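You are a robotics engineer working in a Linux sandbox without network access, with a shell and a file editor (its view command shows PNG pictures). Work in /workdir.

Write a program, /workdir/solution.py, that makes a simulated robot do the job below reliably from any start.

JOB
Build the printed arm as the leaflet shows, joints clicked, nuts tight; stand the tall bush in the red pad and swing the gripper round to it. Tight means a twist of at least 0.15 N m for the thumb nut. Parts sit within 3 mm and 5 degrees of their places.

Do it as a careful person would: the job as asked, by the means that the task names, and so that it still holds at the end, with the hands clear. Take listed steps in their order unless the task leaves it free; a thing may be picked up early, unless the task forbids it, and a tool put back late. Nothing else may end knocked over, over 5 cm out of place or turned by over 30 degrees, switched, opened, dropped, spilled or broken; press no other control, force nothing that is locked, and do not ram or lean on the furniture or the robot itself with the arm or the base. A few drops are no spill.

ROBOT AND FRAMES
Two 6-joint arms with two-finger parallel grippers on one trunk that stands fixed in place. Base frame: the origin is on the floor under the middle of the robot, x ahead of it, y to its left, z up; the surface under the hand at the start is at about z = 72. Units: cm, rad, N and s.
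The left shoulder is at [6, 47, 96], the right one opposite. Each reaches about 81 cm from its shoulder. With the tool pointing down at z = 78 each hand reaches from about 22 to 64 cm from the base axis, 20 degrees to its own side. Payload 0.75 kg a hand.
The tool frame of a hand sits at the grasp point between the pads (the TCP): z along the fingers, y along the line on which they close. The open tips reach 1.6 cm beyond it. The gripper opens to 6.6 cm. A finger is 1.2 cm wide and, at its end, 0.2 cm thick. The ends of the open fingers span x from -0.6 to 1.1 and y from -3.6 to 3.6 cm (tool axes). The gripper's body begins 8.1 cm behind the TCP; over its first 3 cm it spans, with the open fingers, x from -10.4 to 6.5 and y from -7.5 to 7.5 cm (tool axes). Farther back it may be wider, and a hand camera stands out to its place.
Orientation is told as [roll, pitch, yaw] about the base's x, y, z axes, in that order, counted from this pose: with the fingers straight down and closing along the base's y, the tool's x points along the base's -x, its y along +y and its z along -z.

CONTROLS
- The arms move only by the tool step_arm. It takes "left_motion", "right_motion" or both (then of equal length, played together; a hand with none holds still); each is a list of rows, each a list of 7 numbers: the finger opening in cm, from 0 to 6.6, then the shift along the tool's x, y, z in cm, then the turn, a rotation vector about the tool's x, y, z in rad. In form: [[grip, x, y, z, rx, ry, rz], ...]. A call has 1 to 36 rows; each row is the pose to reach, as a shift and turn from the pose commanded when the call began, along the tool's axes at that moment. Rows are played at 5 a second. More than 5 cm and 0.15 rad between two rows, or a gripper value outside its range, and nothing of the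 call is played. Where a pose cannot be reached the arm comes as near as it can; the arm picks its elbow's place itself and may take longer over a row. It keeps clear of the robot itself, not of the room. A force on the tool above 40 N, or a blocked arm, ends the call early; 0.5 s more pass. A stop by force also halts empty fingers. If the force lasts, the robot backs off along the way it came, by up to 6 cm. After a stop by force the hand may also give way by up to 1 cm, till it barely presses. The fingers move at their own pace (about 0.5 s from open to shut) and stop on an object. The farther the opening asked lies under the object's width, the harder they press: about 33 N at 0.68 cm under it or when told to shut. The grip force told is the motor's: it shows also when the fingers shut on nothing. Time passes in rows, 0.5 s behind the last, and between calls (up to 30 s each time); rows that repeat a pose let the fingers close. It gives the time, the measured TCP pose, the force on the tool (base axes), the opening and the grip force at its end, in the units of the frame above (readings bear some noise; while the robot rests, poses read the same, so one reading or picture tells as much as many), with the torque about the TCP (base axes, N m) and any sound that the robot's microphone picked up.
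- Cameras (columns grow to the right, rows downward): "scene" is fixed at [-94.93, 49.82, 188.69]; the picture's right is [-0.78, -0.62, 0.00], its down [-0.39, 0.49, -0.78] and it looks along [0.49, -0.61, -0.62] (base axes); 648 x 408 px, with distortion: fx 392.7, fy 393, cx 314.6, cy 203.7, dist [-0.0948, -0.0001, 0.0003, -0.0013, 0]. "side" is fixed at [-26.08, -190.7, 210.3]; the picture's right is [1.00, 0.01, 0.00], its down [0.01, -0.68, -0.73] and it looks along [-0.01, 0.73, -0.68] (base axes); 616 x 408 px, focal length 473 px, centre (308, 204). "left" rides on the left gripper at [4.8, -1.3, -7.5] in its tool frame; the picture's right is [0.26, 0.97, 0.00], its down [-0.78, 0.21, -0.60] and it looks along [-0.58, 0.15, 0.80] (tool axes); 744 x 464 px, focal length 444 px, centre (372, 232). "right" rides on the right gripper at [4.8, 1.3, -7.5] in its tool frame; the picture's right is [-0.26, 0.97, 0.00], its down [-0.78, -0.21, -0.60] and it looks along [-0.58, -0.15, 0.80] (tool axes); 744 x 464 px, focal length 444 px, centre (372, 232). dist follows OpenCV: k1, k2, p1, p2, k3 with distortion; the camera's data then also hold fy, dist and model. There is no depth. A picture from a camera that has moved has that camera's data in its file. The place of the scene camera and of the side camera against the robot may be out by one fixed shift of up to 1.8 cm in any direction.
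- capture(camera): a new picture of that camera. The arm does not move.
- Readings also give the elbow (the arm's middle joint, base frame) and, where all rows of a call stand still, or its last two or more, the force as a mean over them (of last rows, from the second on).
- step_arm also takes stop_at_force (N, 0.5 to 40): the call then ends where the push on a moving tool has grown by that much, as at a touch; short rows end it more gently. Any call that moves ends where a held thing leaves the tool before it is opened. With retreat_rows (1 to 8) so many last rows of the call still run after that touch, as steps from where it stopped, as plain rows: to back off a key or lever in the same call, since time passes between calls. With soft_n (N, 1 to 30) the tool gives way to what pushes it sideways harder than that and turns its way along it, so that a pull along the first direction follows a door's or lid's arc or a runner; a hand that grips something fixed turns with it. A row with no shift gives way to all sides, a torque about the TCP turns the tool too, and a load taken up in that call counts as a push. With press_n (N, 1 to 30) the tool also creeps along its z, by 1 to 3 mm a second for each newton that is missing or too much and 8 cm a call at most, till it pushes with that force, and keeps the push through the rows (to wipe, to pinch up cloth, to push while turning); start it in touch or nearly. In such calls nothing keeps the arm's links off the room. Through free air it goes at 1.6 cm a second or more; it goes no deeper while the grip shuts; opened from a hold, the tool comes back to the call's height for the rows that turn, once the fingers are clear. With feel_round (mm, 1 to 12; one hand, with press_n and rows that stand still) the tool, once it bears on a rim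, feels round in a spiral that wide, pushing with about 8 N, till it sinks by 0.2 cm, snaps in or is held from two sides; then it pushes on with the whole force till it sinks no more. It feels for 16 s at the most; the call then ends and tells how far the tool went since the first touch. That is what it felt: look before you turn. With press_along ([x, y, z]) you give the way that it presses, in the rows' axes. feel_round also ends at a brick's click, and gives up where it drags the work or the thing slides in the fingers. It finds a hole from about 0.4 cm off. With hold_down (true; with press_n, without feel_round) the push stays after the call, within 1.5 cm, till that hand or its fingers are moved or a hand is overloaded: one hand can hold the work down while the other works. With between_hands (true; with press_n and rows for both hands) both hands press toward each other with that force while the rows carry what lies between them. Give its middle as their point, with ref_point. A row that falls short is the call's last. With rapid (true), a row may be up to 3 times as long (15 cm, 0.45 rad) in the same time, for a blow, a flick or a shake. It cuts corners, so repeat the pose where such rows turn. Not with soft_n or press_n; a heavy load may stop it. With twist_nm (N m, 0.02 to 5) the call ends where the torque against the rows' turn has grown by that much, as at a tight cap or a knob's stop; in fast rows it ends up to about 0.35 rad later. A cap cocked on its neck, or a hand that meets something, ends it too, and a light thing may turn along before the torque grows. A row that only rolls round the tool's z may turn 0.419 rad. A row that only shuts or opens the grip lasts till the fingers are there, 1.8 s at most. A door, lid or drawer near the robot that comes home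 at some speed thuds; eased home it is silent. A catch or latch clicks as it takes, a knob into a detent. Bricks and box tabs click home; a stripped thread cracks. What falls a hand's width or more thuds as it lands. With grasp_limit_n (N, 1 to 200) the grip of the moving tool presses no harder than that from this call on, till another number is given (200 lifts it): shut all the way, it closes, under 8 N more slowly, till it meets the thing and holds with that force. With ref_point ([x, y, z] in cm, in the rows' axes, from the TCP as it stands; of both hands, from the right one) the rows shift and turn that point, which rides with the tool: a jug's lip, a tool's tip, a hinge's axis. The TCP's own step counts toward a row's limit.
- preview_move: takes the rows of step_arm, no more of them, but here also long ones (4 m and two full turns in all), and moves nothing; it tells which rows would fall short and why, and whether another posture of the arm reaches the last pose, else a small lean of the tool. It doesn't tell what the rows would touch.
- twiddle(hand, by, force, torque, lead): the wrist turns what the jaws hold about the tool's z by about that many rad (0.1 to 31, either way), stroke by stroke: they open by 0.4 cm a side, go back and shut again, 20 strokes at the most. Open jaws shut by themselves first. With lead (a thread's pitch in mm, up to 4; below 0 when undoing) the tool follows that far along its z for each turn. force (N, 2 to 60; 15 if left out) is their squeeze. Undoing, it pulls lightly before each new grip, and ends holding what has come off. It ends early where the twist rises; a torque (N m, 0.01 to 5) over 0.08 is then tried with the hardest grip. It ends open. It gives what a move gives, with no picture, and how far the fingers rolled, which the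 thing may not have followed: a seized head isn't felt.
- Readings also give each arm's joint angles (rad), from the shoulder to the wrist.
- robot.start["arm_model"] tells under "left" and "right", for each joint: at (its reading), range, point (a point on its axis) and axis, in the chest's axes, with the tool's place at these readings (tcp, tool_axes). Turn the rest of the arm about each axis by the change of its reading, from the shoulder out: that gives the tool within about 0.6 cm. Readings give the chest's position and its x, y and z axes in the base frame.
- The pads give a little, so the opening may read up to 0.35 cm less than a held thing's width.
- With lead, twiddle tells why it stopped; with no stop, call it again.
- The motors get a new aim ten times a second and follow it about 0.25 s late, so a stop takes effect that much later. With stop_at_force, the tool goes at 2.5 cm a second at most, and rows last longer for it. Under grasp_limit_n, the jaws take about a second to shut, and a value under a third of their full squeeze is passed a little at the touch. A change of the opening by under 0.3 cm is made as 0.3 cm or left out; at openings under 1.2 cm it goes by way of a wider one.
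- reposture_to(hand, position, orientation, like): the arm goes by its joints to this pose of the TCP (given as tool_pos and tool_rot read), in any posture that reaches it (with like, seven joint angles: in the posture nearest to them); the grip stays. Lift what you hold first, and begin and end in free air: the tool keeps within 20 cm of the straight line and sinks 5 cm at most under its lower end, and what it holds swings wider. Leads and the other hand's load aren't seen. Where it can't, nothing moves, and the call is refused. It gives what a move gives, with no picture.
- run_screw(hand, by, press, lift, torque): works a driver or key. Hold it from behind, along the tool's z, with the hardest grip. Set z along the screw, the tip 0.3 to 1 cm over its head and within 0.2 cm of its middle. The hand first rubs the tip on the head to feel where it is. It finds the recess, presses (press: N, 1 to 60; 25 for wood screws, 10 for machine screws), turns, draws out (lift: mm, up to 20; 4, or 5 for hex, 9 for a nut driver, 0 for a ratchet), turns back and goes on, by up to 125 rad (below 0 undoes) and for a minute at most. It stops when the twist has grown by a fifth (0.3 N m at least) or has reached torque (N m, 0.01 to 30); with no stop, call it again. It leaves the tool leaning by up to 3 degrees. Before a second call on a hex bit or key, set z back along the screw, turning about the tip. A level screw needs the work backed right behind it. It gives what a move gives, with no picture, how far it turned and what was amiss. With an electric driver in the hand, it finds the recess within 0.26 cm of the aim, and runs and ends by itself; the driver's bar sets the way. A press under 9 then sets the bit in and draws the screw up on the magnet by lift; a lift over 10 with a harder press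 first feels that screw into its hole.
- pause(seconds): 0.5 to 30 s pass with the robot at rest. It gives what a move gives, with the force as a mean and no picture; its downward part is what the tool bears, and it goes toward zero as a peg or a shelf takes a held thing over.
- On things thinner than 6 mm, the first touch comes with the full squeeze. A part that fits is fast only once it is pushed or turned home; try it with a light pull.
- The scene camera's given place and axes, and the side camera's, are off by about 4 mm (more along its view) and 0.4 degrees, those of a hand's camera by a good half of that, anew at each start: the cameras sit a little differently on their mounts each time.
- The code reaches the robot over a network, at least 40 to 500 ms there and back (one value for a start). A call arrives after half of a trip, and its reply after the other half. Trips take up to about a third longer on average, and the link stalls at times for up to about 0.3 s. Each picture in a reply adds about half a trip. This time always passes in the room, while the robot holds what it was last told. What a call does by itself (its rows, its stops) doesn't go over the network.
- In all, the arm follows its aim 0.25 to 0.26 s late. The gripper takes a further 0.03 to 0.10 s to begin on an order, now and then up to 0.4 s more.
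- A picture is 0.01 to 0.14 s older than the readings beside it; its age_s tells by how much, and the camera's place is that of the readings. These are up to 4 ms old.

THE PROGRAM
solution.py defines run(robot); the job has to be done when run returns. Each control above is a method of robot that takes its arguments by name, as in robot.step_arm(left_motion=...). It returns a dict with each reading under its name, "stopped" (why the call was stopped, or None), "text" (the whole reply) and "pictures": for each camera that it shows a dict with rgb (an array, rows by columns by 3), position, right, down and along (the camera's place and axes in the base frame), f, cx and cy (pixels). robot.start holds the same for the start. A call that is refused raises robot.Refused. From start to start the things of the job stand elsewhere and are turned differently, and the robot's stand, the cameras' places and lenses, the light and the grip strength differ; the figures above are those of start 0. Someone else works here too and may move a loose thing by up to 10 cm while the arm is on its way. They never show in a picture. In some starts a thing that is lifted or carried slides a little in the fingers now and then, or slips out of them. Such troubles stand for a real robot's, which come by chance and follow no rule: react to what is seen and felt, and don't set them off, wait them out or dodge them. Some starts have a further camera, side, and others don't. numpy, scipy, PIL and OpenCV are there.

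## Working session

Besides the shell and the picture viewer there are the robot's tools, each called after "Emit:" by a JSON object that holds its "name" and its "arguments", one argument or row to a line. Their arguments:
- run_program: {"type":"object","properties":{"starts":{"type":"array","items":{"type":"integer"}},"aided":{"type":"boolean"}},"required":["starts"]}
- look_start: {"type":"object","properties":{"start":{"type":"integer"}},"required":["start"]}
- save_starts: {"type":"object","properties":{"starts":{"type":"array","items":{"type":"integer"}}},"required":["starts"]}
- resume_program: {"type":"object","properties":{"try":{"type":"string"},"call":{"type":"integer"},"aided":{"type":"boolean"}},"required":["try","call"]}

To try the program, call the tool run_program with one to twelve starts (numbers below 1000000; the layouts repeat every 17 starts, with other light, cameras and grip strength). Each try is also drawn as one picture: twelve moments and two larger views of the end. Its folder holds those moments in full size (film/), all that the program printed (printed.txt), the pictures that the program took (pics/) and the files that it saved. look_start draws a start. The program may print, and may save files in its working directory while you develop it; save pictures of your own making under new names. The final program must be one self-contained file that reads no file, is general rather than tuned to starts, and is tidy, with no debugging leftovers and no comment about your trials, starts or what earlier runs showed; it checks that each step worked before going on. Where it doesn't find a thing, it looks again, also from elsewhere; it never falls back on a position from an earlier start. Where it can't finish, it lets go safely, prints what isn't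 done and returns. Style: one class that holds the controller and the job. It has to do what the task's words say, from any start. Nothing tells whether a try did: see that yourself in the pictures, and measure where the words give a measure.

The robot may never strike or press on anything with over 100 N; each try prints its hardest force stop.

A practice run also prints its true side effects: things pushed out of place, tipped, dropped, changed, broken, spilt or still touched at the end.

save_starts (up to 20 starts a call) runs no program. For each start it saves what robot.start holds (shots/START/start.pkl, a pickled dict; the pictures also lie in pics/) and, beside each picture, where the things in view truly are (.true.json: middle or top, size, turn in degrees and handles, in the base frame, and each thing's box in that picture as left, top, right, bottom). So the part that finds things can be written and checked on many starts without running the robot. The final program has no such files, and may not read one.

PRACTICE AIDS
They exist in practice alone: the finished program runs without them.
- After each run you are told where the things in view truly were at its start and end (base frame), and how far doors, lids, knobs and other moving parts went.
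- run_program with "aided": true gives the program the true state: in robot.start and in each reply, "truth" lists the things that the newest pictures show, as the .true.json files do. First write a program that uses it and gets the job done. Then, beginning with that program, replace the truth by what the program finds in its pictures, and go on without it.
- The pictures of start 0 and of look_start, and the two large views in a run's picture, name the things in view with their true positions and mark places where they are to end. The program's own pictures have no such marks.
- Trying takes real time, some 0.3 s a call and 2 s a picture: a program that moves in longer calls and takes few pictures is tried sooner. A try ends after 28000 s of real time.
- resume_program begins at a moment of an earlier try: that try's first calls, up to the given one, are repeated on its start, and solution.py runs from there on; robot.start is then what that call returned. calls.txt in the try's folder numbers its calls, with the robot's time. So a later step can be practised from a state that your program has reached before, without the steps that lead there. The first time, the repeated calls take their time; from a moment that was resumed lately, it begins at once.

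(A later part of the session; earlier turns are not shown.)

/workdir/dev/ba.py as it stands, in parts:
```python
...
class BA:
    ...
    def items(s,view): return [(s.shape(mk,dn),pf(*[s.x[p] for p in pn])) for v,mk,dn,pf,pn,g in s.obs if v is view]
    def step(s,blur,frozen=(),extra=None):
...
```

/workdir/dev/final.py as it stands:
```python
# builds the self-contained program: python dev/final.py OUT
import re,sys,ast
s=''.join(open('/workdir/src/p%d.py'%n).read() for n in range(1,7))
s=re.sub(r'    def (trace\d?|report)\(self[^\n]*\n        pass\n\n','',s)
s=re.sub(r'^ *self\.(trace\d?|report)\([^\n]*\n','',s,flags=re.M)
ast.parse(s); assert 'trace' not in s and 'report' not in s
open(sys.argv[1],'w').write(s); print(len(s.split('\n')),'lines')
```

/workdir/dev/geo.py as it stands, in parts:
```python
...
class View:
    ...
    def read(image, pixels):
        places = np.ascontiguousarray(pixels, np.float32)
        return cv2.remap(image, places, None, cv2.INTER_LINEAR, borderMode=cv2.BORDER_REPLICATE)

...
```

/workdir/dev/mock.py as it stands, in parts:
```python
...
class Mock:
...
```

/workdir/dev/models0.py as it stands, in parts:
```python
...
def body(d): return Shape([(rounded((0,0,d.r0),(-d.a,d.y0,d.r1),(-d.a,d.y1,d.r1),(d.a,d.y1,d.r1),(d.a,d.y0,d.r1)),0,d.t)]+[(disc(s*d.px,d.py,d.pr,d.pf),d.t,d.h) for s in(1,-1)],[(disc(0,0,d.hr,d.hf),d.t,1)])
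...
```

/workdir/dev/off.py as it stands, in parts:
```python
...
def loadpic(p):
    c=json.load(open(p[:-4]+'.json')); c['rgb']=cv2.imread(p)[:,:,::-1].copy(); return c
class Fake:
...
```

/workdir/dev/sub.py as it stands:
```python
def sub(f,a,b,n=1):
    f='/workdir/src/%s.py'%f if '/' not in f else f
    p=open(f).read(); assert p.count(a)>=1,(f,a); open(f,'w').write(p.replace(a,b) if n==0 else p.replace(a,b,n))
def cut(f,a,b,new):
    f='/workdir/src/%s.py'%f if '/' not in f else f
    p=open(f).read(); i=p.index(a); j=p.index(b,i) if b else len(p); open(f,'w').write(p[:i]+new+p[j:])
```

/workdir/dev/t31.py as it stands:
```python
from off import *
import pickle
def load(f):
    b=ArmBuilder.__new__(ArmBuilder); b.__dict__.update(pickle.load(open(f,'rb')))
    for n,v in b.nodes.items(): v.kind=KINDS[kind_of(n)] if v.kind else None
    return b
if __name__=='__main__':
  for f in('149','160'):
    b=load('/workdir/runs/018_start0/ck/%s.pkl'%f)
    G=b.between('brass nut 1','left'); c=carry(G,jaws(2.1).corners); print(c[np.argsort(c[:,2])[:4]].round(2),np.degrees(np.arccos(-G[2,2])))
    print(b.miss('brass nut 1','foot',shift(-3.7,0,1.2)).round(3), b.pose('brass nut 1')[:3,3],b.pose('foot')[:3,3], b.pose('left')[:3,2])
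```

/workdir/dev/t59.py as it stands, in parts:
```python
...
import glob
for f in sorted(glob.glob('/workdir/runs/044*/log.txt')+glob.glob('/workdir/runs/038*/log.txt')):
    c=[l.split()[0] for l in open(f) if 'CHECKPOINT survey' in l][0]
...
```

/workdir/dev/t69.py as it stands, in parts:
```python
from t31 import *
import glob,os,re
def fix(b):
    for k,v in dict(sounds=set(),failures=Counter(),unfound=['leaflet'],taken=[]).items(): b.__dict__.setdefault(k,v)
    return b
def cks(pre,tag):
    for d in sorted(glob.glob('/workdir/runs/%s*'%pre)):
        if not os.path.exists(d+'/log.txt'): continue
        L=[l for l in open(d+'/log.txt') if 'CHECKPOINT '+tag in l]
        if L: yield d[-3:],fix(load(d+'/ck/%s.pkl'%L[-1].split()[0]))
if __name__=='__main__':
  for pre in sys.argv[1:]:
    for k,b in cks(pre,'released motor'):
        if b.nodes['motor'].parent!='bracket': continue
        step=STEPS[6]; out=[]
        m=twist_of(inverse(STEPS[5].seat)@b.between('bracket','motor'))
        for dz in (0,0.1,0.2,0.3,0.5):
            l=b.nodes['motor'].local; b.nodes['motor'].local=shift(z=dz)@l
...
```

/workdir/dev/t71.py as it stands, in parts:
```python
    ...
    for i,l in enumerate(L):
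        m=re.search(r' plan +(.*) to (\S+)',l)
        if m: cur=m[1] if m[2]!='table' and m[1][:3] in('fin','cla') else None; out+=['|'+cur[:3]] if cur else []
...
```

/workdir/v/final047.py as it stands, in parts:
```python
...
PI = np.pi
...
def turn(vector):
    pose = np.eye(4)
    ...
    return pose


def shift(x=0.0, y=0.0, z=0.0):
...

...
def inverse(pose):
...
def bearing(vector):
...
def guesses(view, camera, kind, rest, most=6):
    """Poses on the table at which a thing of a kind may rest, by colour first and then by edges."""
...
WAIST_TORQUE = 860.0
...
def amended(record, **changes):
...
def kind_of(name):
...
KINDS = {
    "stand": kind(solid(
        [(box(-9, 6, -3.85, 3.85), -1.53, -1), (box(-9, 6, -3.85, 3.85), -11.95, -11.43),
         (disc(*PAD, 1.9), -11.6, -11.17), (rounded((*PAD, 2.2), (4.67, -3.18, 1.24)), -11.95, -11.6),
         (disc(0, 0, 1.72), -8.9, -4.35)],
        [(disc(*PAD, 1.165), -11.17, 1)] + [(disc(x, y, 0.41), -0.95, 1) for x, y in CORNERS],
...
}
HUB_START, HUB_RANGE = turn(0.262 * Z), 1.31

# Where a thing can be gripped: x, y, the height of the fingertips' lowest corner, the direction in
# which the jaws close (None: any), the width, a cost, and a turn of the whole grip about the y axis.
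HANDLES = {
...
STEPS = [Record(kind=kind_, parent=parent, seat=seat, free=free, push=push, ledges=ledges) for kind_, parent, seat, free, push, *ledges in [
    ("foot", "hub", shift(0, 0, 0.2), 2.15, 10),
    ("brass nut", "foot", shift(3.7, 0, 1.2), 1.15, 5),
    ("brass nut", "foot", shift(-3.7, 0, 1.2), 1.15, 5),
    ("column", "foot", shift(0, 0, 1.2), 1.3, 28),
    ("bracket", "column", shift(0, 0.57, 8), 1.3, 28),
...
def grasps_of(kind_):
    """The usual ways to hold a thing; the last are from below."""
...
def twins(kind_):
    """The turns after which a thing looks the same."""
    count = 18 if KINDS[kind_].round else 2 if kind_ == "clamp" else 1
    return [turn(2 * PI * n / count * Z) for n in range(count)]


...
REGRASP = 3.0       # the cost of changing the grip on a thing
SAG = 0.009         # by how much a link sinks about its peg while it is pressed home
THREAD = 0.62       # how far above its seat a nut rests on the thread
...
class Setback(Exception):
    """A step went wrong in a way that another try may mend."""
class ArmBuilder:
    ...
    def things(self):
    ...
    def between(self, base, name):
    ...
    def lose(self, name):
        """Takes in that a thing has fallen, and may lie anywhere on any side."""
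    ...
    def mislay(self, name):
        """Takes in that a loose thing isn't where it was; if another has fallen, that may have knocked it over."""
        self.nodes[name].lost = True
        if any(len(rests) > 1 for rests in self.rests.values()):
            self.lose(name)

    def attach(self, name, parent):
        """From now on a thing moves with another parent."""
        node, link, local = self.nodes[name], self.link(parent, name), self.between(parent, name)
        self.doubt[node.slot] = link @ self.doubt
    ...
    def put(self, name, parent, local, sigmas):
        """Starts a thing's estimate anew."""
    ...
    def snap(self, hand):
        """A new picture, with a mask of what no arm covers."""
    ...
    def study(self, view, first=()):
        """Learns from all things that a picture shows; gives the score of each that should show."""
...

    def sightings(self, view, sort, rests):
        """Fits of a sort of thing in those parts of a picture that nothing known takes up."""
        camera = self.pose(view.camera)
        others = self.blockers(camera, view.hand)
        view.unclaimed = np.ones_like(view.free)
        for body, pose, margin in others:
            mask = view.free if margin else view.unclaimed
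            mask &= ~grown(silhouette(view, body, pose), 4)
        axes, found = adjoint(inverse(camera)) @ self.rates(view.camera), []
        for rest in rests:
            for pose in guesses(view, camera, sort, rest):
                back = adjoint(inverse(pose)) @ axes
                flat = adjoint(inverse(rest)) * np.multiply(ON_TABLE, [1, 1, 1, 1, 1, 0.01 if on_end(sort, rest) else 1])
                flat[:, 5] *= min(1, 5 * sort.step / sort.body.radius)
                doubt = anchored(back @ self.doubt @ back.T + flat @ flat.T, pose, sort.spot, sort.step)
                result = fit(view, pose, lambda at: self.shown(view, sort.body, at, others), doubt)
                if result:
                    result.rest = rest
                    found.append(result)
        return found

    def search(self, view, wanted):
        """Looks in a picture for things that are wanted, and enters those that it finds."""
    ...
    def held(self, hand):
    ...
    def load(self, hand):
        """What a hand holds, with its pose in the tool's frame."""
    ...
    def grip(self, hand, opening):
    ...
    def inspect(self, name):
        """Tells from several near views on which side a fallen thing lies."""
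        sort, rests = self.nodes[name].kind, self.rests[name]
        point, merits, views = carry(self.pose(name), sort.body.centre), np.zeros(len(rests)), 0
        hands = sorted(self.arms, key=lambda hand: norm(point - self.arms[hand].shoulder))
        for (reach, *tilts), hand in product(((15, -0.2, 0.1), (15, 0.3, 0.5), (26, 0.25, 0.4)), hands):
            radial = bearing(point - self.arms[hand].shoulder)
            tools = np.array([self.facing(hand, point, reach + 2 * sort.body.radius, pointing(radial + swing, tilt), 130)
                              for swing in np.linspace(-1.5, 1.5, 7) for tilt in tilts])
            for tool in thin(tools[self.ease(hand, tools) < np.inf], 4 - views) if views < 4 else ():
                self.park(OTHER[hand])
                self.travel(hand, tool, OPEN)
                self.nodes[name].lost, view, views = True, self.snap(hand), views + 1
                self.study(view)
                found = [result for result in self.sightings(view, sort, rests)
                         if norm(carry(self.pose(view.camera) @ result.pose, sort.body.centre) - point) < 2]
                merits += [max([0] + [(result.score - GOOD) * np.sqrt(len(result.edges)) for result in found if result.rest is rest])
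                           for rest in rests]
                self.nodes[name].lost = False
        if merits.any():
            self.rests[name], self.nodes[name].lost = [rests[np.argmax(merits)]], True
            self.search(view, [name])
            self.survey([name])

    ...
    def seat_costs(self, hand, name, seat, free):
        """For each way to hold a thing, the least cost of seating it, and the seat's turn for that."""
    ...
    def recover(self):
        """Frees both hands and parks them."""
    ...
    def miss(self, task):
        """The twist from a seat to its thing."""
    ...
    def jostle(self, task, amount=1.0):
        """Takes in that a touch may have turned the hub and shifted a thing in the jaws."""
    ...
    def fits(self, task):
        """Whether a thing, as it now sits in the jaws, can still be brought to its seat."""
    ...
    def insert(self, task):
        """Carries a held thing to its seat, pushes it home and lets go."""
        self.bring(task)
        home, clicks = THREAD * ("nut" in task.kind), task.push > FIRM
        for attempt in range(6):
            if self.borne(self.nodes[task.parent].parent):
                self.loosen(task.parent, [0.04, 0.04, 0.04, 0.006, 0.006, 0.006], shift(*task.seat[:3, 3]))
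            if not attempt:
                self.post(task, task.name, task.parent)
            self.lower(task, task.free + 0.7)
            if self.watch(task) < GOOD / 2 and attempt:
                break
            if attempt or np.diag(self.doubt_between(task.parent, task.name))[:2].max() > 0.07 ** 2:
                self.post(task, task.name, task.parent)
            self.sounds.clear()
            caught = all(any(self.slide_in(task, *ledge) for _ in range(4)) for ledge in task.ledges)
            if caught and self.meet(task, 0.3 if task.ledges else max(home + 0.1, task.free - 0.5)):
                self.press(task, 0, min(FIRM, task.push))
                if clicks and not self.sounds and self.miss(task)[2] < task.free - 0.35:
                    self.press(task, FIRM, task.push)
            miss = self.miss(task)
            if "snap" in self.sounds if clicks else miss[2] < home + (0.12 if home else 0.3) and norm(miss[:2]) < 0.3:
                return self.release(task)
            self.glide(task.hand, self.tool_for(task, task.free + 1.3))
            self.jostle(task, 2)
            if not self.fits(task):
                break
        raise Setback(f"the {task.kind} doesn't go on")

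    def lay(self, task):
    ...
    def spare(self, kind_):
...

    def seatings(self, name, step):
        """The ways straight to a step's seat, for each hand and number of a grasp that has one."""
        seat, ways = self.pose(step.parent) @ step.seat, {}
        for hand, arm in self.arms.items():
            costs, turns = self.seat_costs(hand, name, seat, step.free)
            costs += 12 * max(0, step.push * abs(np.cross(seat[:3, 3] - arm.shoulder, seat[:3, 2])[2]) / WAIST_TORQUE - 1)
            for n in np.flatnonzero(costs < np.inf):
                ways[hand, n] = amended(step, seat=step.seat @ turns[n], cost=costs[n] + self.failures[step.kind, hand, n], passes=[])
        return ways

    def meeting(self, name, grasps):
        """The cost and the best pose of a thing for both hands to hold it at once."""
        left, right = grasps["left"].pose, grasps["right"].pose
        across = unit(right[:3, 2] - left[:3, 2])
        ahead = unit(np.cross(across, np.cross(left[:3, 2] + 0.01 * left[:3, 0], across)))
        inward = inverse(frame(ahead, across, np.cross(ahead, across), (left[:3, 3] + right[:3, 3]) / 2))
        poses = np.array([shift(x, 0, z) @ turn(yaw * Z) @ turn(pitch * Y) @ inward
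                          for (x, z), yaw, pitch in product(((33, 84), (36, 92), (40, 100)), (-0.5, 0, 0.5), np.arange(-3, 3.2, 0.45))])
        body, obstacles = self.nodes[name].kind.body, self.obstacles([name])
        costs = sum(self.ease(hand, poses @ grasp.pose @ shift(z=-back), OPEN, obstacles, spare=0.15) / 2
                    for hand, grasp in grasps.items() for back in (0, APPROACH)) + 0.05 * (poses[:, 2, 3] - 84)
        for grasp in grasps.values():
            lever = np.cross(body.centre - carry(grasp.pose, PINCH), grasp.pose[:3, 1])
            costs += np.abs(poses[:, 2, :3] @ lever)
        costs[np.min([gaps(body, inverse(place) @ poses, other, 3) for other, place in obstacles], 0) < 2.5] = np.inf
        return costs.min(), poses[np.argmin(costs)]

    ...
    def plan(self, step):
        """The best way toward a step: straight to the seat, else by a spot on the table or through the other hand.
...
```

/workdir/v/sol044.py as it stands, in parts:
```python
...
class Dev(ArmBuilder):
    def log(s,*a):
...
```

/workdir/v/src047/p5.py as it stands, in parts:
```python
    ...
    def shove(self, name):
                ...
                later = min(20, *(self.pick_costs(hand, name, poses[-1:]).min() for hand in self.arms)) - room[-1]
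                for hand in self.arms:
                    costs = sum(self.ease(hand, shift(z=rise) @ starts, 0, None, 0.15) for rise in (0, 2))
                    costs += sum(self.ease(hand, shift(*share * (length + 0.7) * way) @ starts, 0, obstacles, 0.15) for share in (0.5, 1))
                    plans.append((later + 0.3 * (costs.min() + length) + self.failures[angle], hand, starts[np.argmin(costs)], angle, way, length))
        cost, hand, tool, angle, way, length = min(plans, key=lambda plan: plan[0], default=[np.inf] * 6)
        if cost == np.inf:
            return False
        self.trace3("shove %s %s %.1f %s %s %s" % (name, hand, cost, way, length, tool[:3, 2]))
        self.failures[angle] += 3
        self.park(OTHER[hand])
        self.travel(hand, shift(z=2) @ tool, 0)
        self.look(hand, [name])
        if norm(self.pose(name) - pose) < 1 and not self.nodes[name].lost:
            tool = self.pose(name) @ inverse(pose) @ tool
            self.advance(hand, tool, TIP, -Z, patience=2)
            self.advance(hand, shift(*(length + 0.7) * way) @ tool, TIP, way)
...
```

```bash
cd /workdir/dev; cat > ed4.py <<'E'
from sub import *
sub('p2','SAG = 0.009 ','SAG = 0.005 ')
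sub('p2','''    """The turns after which a thing looks the same."""
    count = 18 if KINDS[kind_].round else 2 if kind_ == "clamp" else 1''','''    """The turns in which a thing may go on its seat."""
    count = 18 if KINDS[kind_].round else 1''')
sub('p2','''HUB_START, HUB_RANGE = turn(0.262 * Z), 1.31
''','''HUB_START, HUB_RANGE = turn(0.262 * Z), 1.31
# These look the same turned over, so their upper side has to be kept in mind; a finger clicks only one way up.
TWO_FACED, FINGER_OVER = ("clamp", "finger"), shift(z=1.2) @ turn(PI * Y)
''')
sub('p3','''            for pose in guesses(view, camera, sort, rest):
''','''            for pose in guesses(view, camera, sort, rest):
                pose = self.as_before(view, pose, rest) if sort is KINDS["clamp"] else pose
''')
sub('p3','''    def sightings(self, view, sort, rests):''','''    def as_before(self, view, pose, rest):
        """The clamp looks the same end for end: its pose that is nearer to the last one, or at first to the stand's."""
        before, middle = self.between(view.camera, "clamp" if "clamp" in self.nodes else "stand"), shift(*KINDS["clamp"].body.centre)
        return pose if before[:3, 0] @ pose[:3, 0] > 0 else pose @ middle @ turn(PI * rest[2, :3]) @ inverse(middle)

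    def sightings(self, view, sort, rests):''')
sub('p5','''        if merits.any():
''','''        if merits.any():
            merits[0] *= 1.2 if kind_of(name) in TWO_FACED else 1
''')
sub('p5','''        self.lose(name)
        self.grip(hand, opening)
''','''        self.lose(name)
        if kind_of(name) in TWO_FACED and not rise:
            self.rests[name] = [rest]
        self.grip(hand, opening)
''')
sub('p6','''            self.jostle(task, 2)
            if not self.fits(task):''','''            self.jostle(task, 2)
            if task.kind == "finger" and miss[2] < 0.15 and norm(miss[:2]) < 0.3:
                self.put(task.name, task.hand, self.between(task.hand, task.name) @ FINGER_OVER, [0.1, 0.1, 0.1, 0.02, 0.02, 0.02])
                raise Setback("the finger is on its peg but doesn't click, so it has to be turned over")
            if not self.fits(task):''')
cut('p6','''    def seatings(self, name, step):''','''    def meeting(self''','''    def seatings(self, name, step):
        """The ways straight to a step's seat, or else to just short of it, for each hand and number of a grasp that has one."""
        ways = {}
        for short in (0, 0.2, 0.5):
            seat = self.pose(step.parent) @ step.seat @ shift(z=short)
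            for hand, arm in self.arms.items():
                costs, turns = self.seat_costs(hand, name, seat, step.free)
                costs += 12 * max(0, step.push * abs(np.cross(seat[:3, 3] - arm.shoulder, seat[:3, 2])[2]) / WAIST_TORQUE - 1)
                for n in np.flatnonzero(costs < np.inf):
                    ways[hand, n] = amended(step, seat=step.seat @ turns[n], cost=costs[n] + self.failures[step.kind, hand, n], passes=[])
            if ways:
                break
        return ways

''')
E
python ed4.py; cat > t72.py <<'E'
from t69 import *
from multiprocessing import Pool
def desc(t):
    G=grasps_of('clamp')
    return 'none' if not t.holds else '%s %.1f %s'%(t.parent[:3],t.cost,' '.join('%s t%d r%d'%(h[0],np.degrees(G[n].tilt),G[n].roll) for h,n,_ in t.holds))
def one(a):
    pre,=a; out=[]
    for k,b in cks(pre,'released motor'):
        if b.nodes['motor'].parent!='bracket' or 'clamp' not in b.things(): continue
        if b.pose('clamp')[:3,0]@b.pose('stand')[:3,0]<0: b.put('clamp','table',b.between('table','clamp')@turn(PI*Z),np.zeros(6))
        s=[]
        for dz in (0,0.15,0.35):
            l=b.nodes['motor'].local; b.nodes['motor'].local=shift(z=dz)@l
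            t=time.time(); s.append('%d: '%len(b.seatings('clamp',STEPS[6]))+desc(b.plan(STEPS[6]))); b.nodes['motor'].local=l
        out.append('%s %s y%.0f | %s'%(k,b.pose('clamp')[:2,3].round(),np.degrees(bearing(b.pose('clamp')[:3,0])),' | '.join(s)))
    return out
if __name__=='__main__':
    for o in Pool(2).map(one,[('044',),('038',)]): print('\n'.join(o))
E
time OMP_NUM_THREADS=1 OPENBLAS_NUM_THREADS=1 python t72.py
```

```text
105 [ 38. -15.] y-69 | 12: tab 10.9 r t35 r0 | 9: tab 12.6 r t35 r0 | 9: tab 12.9 r t35 r0
107 [33. -7.] y-94 | 11: bra 4.3 l t48 r0 | 9: bra 5.3 l t48 r0 | 9: bra 5.4 l t48 r0
108 [29.  2.] y-99 | 10: bra 4.3 l t48 r0 | 10: bra 4.1 l t48 r0 | 11: bra 3.9 l t48 r0
109 [39. -8.] y-82 | 4: bra 11.9 r t48 r0 l t70 r0 | 5: bra 11.5 r t48 r0 l t70 r0 | 6: bra 11.1 r t48 r0 l t70 r0
110 [33.  4.] y-104 | 11: bra 3.9 l t48 r0 | 9: bra 4.7 l t48 r0 | 9: bra 4.8 l t48 r0
111 [42.  4.] y-88 | 6: bra 11.5 r t28 r0 l t70 r0 | 6: bra 11.3 r t28 r0 l t70 r0 | 6: bra 11.0 r t35 r0 l t70 r0
112 [33. -2.] y-114 | 10: bra 5.7 l t48 r3 | 10: bra 5.4 l t48 r3 | 11: bra 5.2 l t48 r3
113 [41. -1.] y-90 | 5: bra 11.8 r t35 r0 l t70 r0 | 5: bra 11.4 r t35 r0 l t70 r0 | 6: bra 11.0 r t35 r0 l t70 r0
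114 [30. -5.] y-86 | 10: tab 10.1 r t20 r0 | 11: tab 9.9 r t20 r0 | 11: tab 9.7 r t20 r0
115 [28. -0.] y-74 | 9: tab 10.4 r t42 r0 | 10: tab 9.7 r t42 r0 | 11: tab 9.2 r t42 r0
116 [47.  0.] y-93 | 9: none | 9: none | 10: none
t12 [30. -5.] y-86 | 10: tab 10.0 r t20 r0 | 10: tab 9.8 r t20 r0 | 11: tab 9.6 r t20 r0
t14 [47.  0.] y-93 | 8: none | 8: none | 10: none
t15 [35. -6.] y-99 | 11: bra 4.0 l t48 r0 | 10: bra 4.6 l t48 r0 | 10: bra 4.6 l t48 r0
t17 [32. -3.] y-93 | 10: bra 4.6 l t48 r0 | 2: bra 12.7 r t20 r0 l t70 r0 | 2: bra 12.7 r t20 r0 l t70 r0
t18 [33. -6.] y-63 | 10: tab 8.7 r t20 r0 | 2: bra 12.6 r t28 r0 l t62 r0 | 2: bra 12.6 r t28 r0 l t62 r0
t19 [35. -9.] y-90 | 10: bra 4.6 l t48 r0 | 10: bra 4.4 l t48 r0 | 11: bra 4.3 l t48 r0
t21 [32. -9.] y-117 | 9: bra 5.2 l t48 r0 | 9: bra 5.0 l t48 r0 | 10: bra 4.9 l t48 r0
t24 [39. -8.] y-82 | 4: bra 11.6 r t48 r0 l t70 r0 | 5: bra 11.4 r t48 r0 l t70 r0 | 6: bra 11.1 r t48 r0 l t70 r0
t26 [42.  4.] y-88 | 6: bra 11.1 r t28 r0 l t70 r0 | 4: bra 12.0 r t28 r0 l t70 r0 | 4: bra 12.0 r t28 r0 l t70 r0
real	0m55.411s
user	1m39.719s
sys	0m2.225s
```

```bash
cd /workdir/dev; cat > t73.py <<'E'
from t69 import *
from mock import M,Mock
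from multiprocessing import Pool
def desc(t,kd):
    G=grasps_of(kd)
    return 'none' if not t.holds else '%s %.1f %s'%(t.parent[:3],t.cost,' '.join('%s t%d r%d'%(h[0],np.degrees(G[n].tilt),G[n].roll) for h,n,_ in t.holds))
def one(a):
    k,b=a; b=fix(load(b)); name=[n for h in b.arms for n in b.held(h)][0]; hand=b.nodes[name].parent
    b.__class__=M; b.robot=Mock(b); b.robot.want=b.arms[hand].width
    b.put(name,hand,b.between(hand,name)@FINGER_OVER,[.1]*3+[.02]*3)
    b.recover(); rest=b.rests[name]; P=b.between('table',name); out='%s %s rests %d %s err %.2f z %.2f at %s'%(k,name,len(rest),rest[0][2].round(1),norm(P[2,:3]-rest[0][2,:3]),P[2,3]-rest[0][2,3],P[:2,3].round())
    b.nodes[name].lost=False
    for o in b.spare('finger'):
        if o!=name: b.nodes[o].lost=True
    n=sum(1 for x in b.things() if b.nodes[x].parent=='body')
    return out+' -> '+desc(b.plan(STEPS[13+n]),'finger')
if __name__=='__main__':
    jobs=[]
    for d in sorted(glob.glob('/workdir/runs/044*')):
        L=open(d+'/log.txt').read().split('\n'); to=None
        for l in L:
            m=re.search(r' plan +(.*) to (\S+)',l)
            if m: to=m[2]
            if 'CHECKPOINT picked finger' in l and to=='body': jobs.append((d[-3:],d+'/ck/%s.pkl'%l.split()[0]))
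    for o in Pool(2).imap(one,jobs): print(o)
E
time OMP_NUM_THREADS=1 OPENBLAS_NUM_THREADS=1 python t73.py 2>&1 | tail -30
```

```text
105 finger 1 rests 1 [-0.   0.  -1.   1.2] err 0.01 z -0.10 at [ 32. -17.] -> tab 15.7 r t0 r0 l t20 r0
105 finger 2 rests 1 [-0.   0.  -1.   1.2] err 0.00 z -0.10 at [ 31. -30.] -> tab 15.7 r t28 r0 l t20 r0
107 finger 1 rests 1 [-0.   0.  -1.   1.2] err 0.01 z -0.10 at [ 32. -17.] -> tab 15.5 r t0 r0 l t20 r0
107 finger 2 rests 1 [-0.   0.  -1.   1.2] err 0.00 z -0.10 at [ 32. -29.] -> tab 15.4 r t10 r0 l t20 r0
108 finger 2 rests 1 [-0.   0.  -1.   1.2] err 0.00 z -0.10 at [ 36. -24.] -> tab 15.7 r t20 r0 l t20 r0
108 finger 1 rests 1 [-0.   0.  -1.   1.2] err 0.00 z -0.10 at [ 32. -29.] -> tab 15.6 r t20 r0 l t42 r0
110 finger 2 rests 1 [-0.   0.  -1.   1.2] err 0.00 z -0.10 at [ 39. -26.] -> tab 15.5 r t0 r0 l t20 r0
110 finger 1 rests 1 [-0.   0.  -1.   1.2] err 0.00 z -0.10 at [ 36. -30.] -> tab 15.2 r t28 r0 l t20 r0
111 finger 1 rests 1 [-0.   0.  -1.   1.2] err 0.00 z -0.10 at [ 36. -24.] -> tab 15.6 r t20 r0 l t20 r0
111 finger 2 rests 1 [-0.   0.  -1.   1.2] err 0.00 z -0.07 at [ 36. -24.] -> tab 15.5 r t20 r0 l t20 r0
112 finger 2 rests 1 [-0.   0.  -1.   1.2] err 0.00 z -0.10 at [ 39. -26.] -> tab 15.8 r t20 r0 l t20 r0
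112 finger 1 rests 1 [-0.   0.  -1.   1.2] err 0.00 z -0.10 at [ 36. -30.] -> tab 15.7 r t0 r0 l t20 r0
113 finger 2 rests 1 [-0.   0.  -1.   1.2] err 0.01 z -0.09 at [ 45. -31.] -> tab 15.4 r t10 r0 l t20 r0
113 finger 1 rests 1 [-0.   0.  -1.   1.2] err 0.00 z -0.10 at [ 39. -26.] -> tab 15.6 r t20 r0 l t20 r0
114 finger 1 rests 1 [-0.   0.  -1.   1.2] err 0.00 z -0.10 at [ 31. -30.] -> tab 15.8 r t28 r0 l t20 r0
114 finger 2 rests 1 [-0.   0.  -1.   1.2] err 0.00 z -0.10 at [ 32. -29.] -> tab 16.1 r t20 r0 l t20 r0
115 finger 1 rests 1 [-0.   0.  -1.   1.2] err 0.00 z -0.10 at [ 36. -24.] -> tab 15.7 r t20 r0 l t20 r0
115 finger 2 rests 1 [-0.   0.  -1.   1.2] err 0.00 z -0.10 at [ 36. -24.] -> tab 15.7 r t20 r0 l t20 r0
116 finger 2 rests 1 [-0.   0.  -1.   1.2] err 0.01 z -0.10 at [ 41. -30.] -> tab 15.6 r t10 r0 l t20 r0
116 finger 1 rests 1 [-0.   0.  -1.   1.2] err 0.00 z -0.10 at [ 41. -30.] -> tab 15.6 r t20 r0 l t20 r0
real	2m31.797s
user	4m46.017s
sys	0m9.537s
```

```bash
cd /workdir/dev; cat > t74.py <<'E'
from t69 import *
from multiprocessing import Pool
def one(d):
    f=min(glob.glob(d+'/ck/*.pkl'),key=lambda f:int(os.path.basename(f)[:-4])); b=fix(load(f)); F=Fake(None); b.robot=F
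    F.capture=lambda camera:{'pictures':{camera:F.next},'text':''}
    if 'clamp' not in b.nodes: return d[-3:]+' no clamp'
    P0=b.pose('clamp'); out=[]
    pics=sorted((p for p in glob.glob(d+'/pics/*.png') if not os.path.basename(p).startswith('000') and p.endswith(('left.png','right.png'))),key=lambda p:int(os.path.basename(p).split('_')[0]))[:12]
    for mode in('first','same','reversed'):
        b=fix(load(f)); b.robot=F
        if mode=='first': del b.nodes['clamp']
        else:
            b.nodes['clamp'].lost=True
            if mode=='reversed': b.nodes['clamp'].local=b.nodes['clamp'].local@turn(PI*Z)
        for p in pics:
            c=loadpic(p); c.setdefault('f',c.get('fx')); F.next=c; h='left' if 'left' in p else 'right'
            v=b.snap(h); b.study(v,['stand']); b.search(v,['clamp'])
            if 'clamp' in b.things(): out.append('%s %.0f d%.2f'%(mode,np.degrees(bearing(b.pose('clamp')[:3,0])),norm((b.pose('clamp')-P0)[:3,3]))); break
    return '%s was %.0f: '%(d[-3:],np.degrees(bearing(P0[:3,0])))+'; '.join(out)
if __name__=='__main__':
    for o in Pool(2).imap(one,sorted(glob.glob('/workdir/runs/044*'))): print(o)
E
time OMP_NUM_THREADS=1 OPENBLAS_NUM_THREADS=1 python t74.py 2>&1 | tail -30
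```

```text
105 was 111: first -69 d0.00; same 111 d0.00; reversed -69 d0.00
106 was -117: first -117 d0.03; same -117 d0.03; reversed 63 d0.03
107 was 86: first -94 d0.03; same 86 d0.03; reversed -94 d0.03
108 was 81: first -99 d0.06; same 81 d0.06; reversed -99 d0.06
109 was 98: first -82 d0.10; same 98 d0.10; reversed -82 d0.10
110 was 76: first -104 d0.23; same 76 d0.23; reversed -104 d0.23
111 was 91: first -89 d0.02; same 91 d0.02; reversed -89 d0.02
112 was -114: first -114 d0.01; same -114 d0.01; reversed 66 d0.01
113 was -90: first -90 d0.05; same -90 d0.05; reversed 90 d0.05
114 was 95: first -85 d0.22; same 95 d0.22; reversed -85 d0.22
115 no clamp
116 was -93: first -93 d0.04; same -93 d0.04; reversed 87 d0.04
real	0m14.050s
user	0m25.013s
sys	0m0.501s
```

```bash
cd /workdir/dev; python mock.py 9 2>&1 | grep -v "^[0-9]* \(plan\|released\)" | tail -8 | cut -c1-150; cd ..; python dev/final.py solution.py && cp solution.py v/final048.py && rm -rf v/src048 && cp -r src v/src048 && python -c "import solution; print(solution.run)"; diff v/final047.py solution.py | grep -c '^[<>]'; awk 'length>150' solution.py | wc -l
```

```text
1315 swing right 2.6 w3.8 t80 r3 span 20 go -43.7 column foot
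1328 swing left -23.6 column foot
1328 swing left 1.5 w3.8 t80 r3 span 32 go -23.6 column foot
1343 swing left 0.0 column foot
The arm is built, and its gripper is at the bush.
2320 lines
<function run at 0x7f99c22a0ae0>
38
0
```

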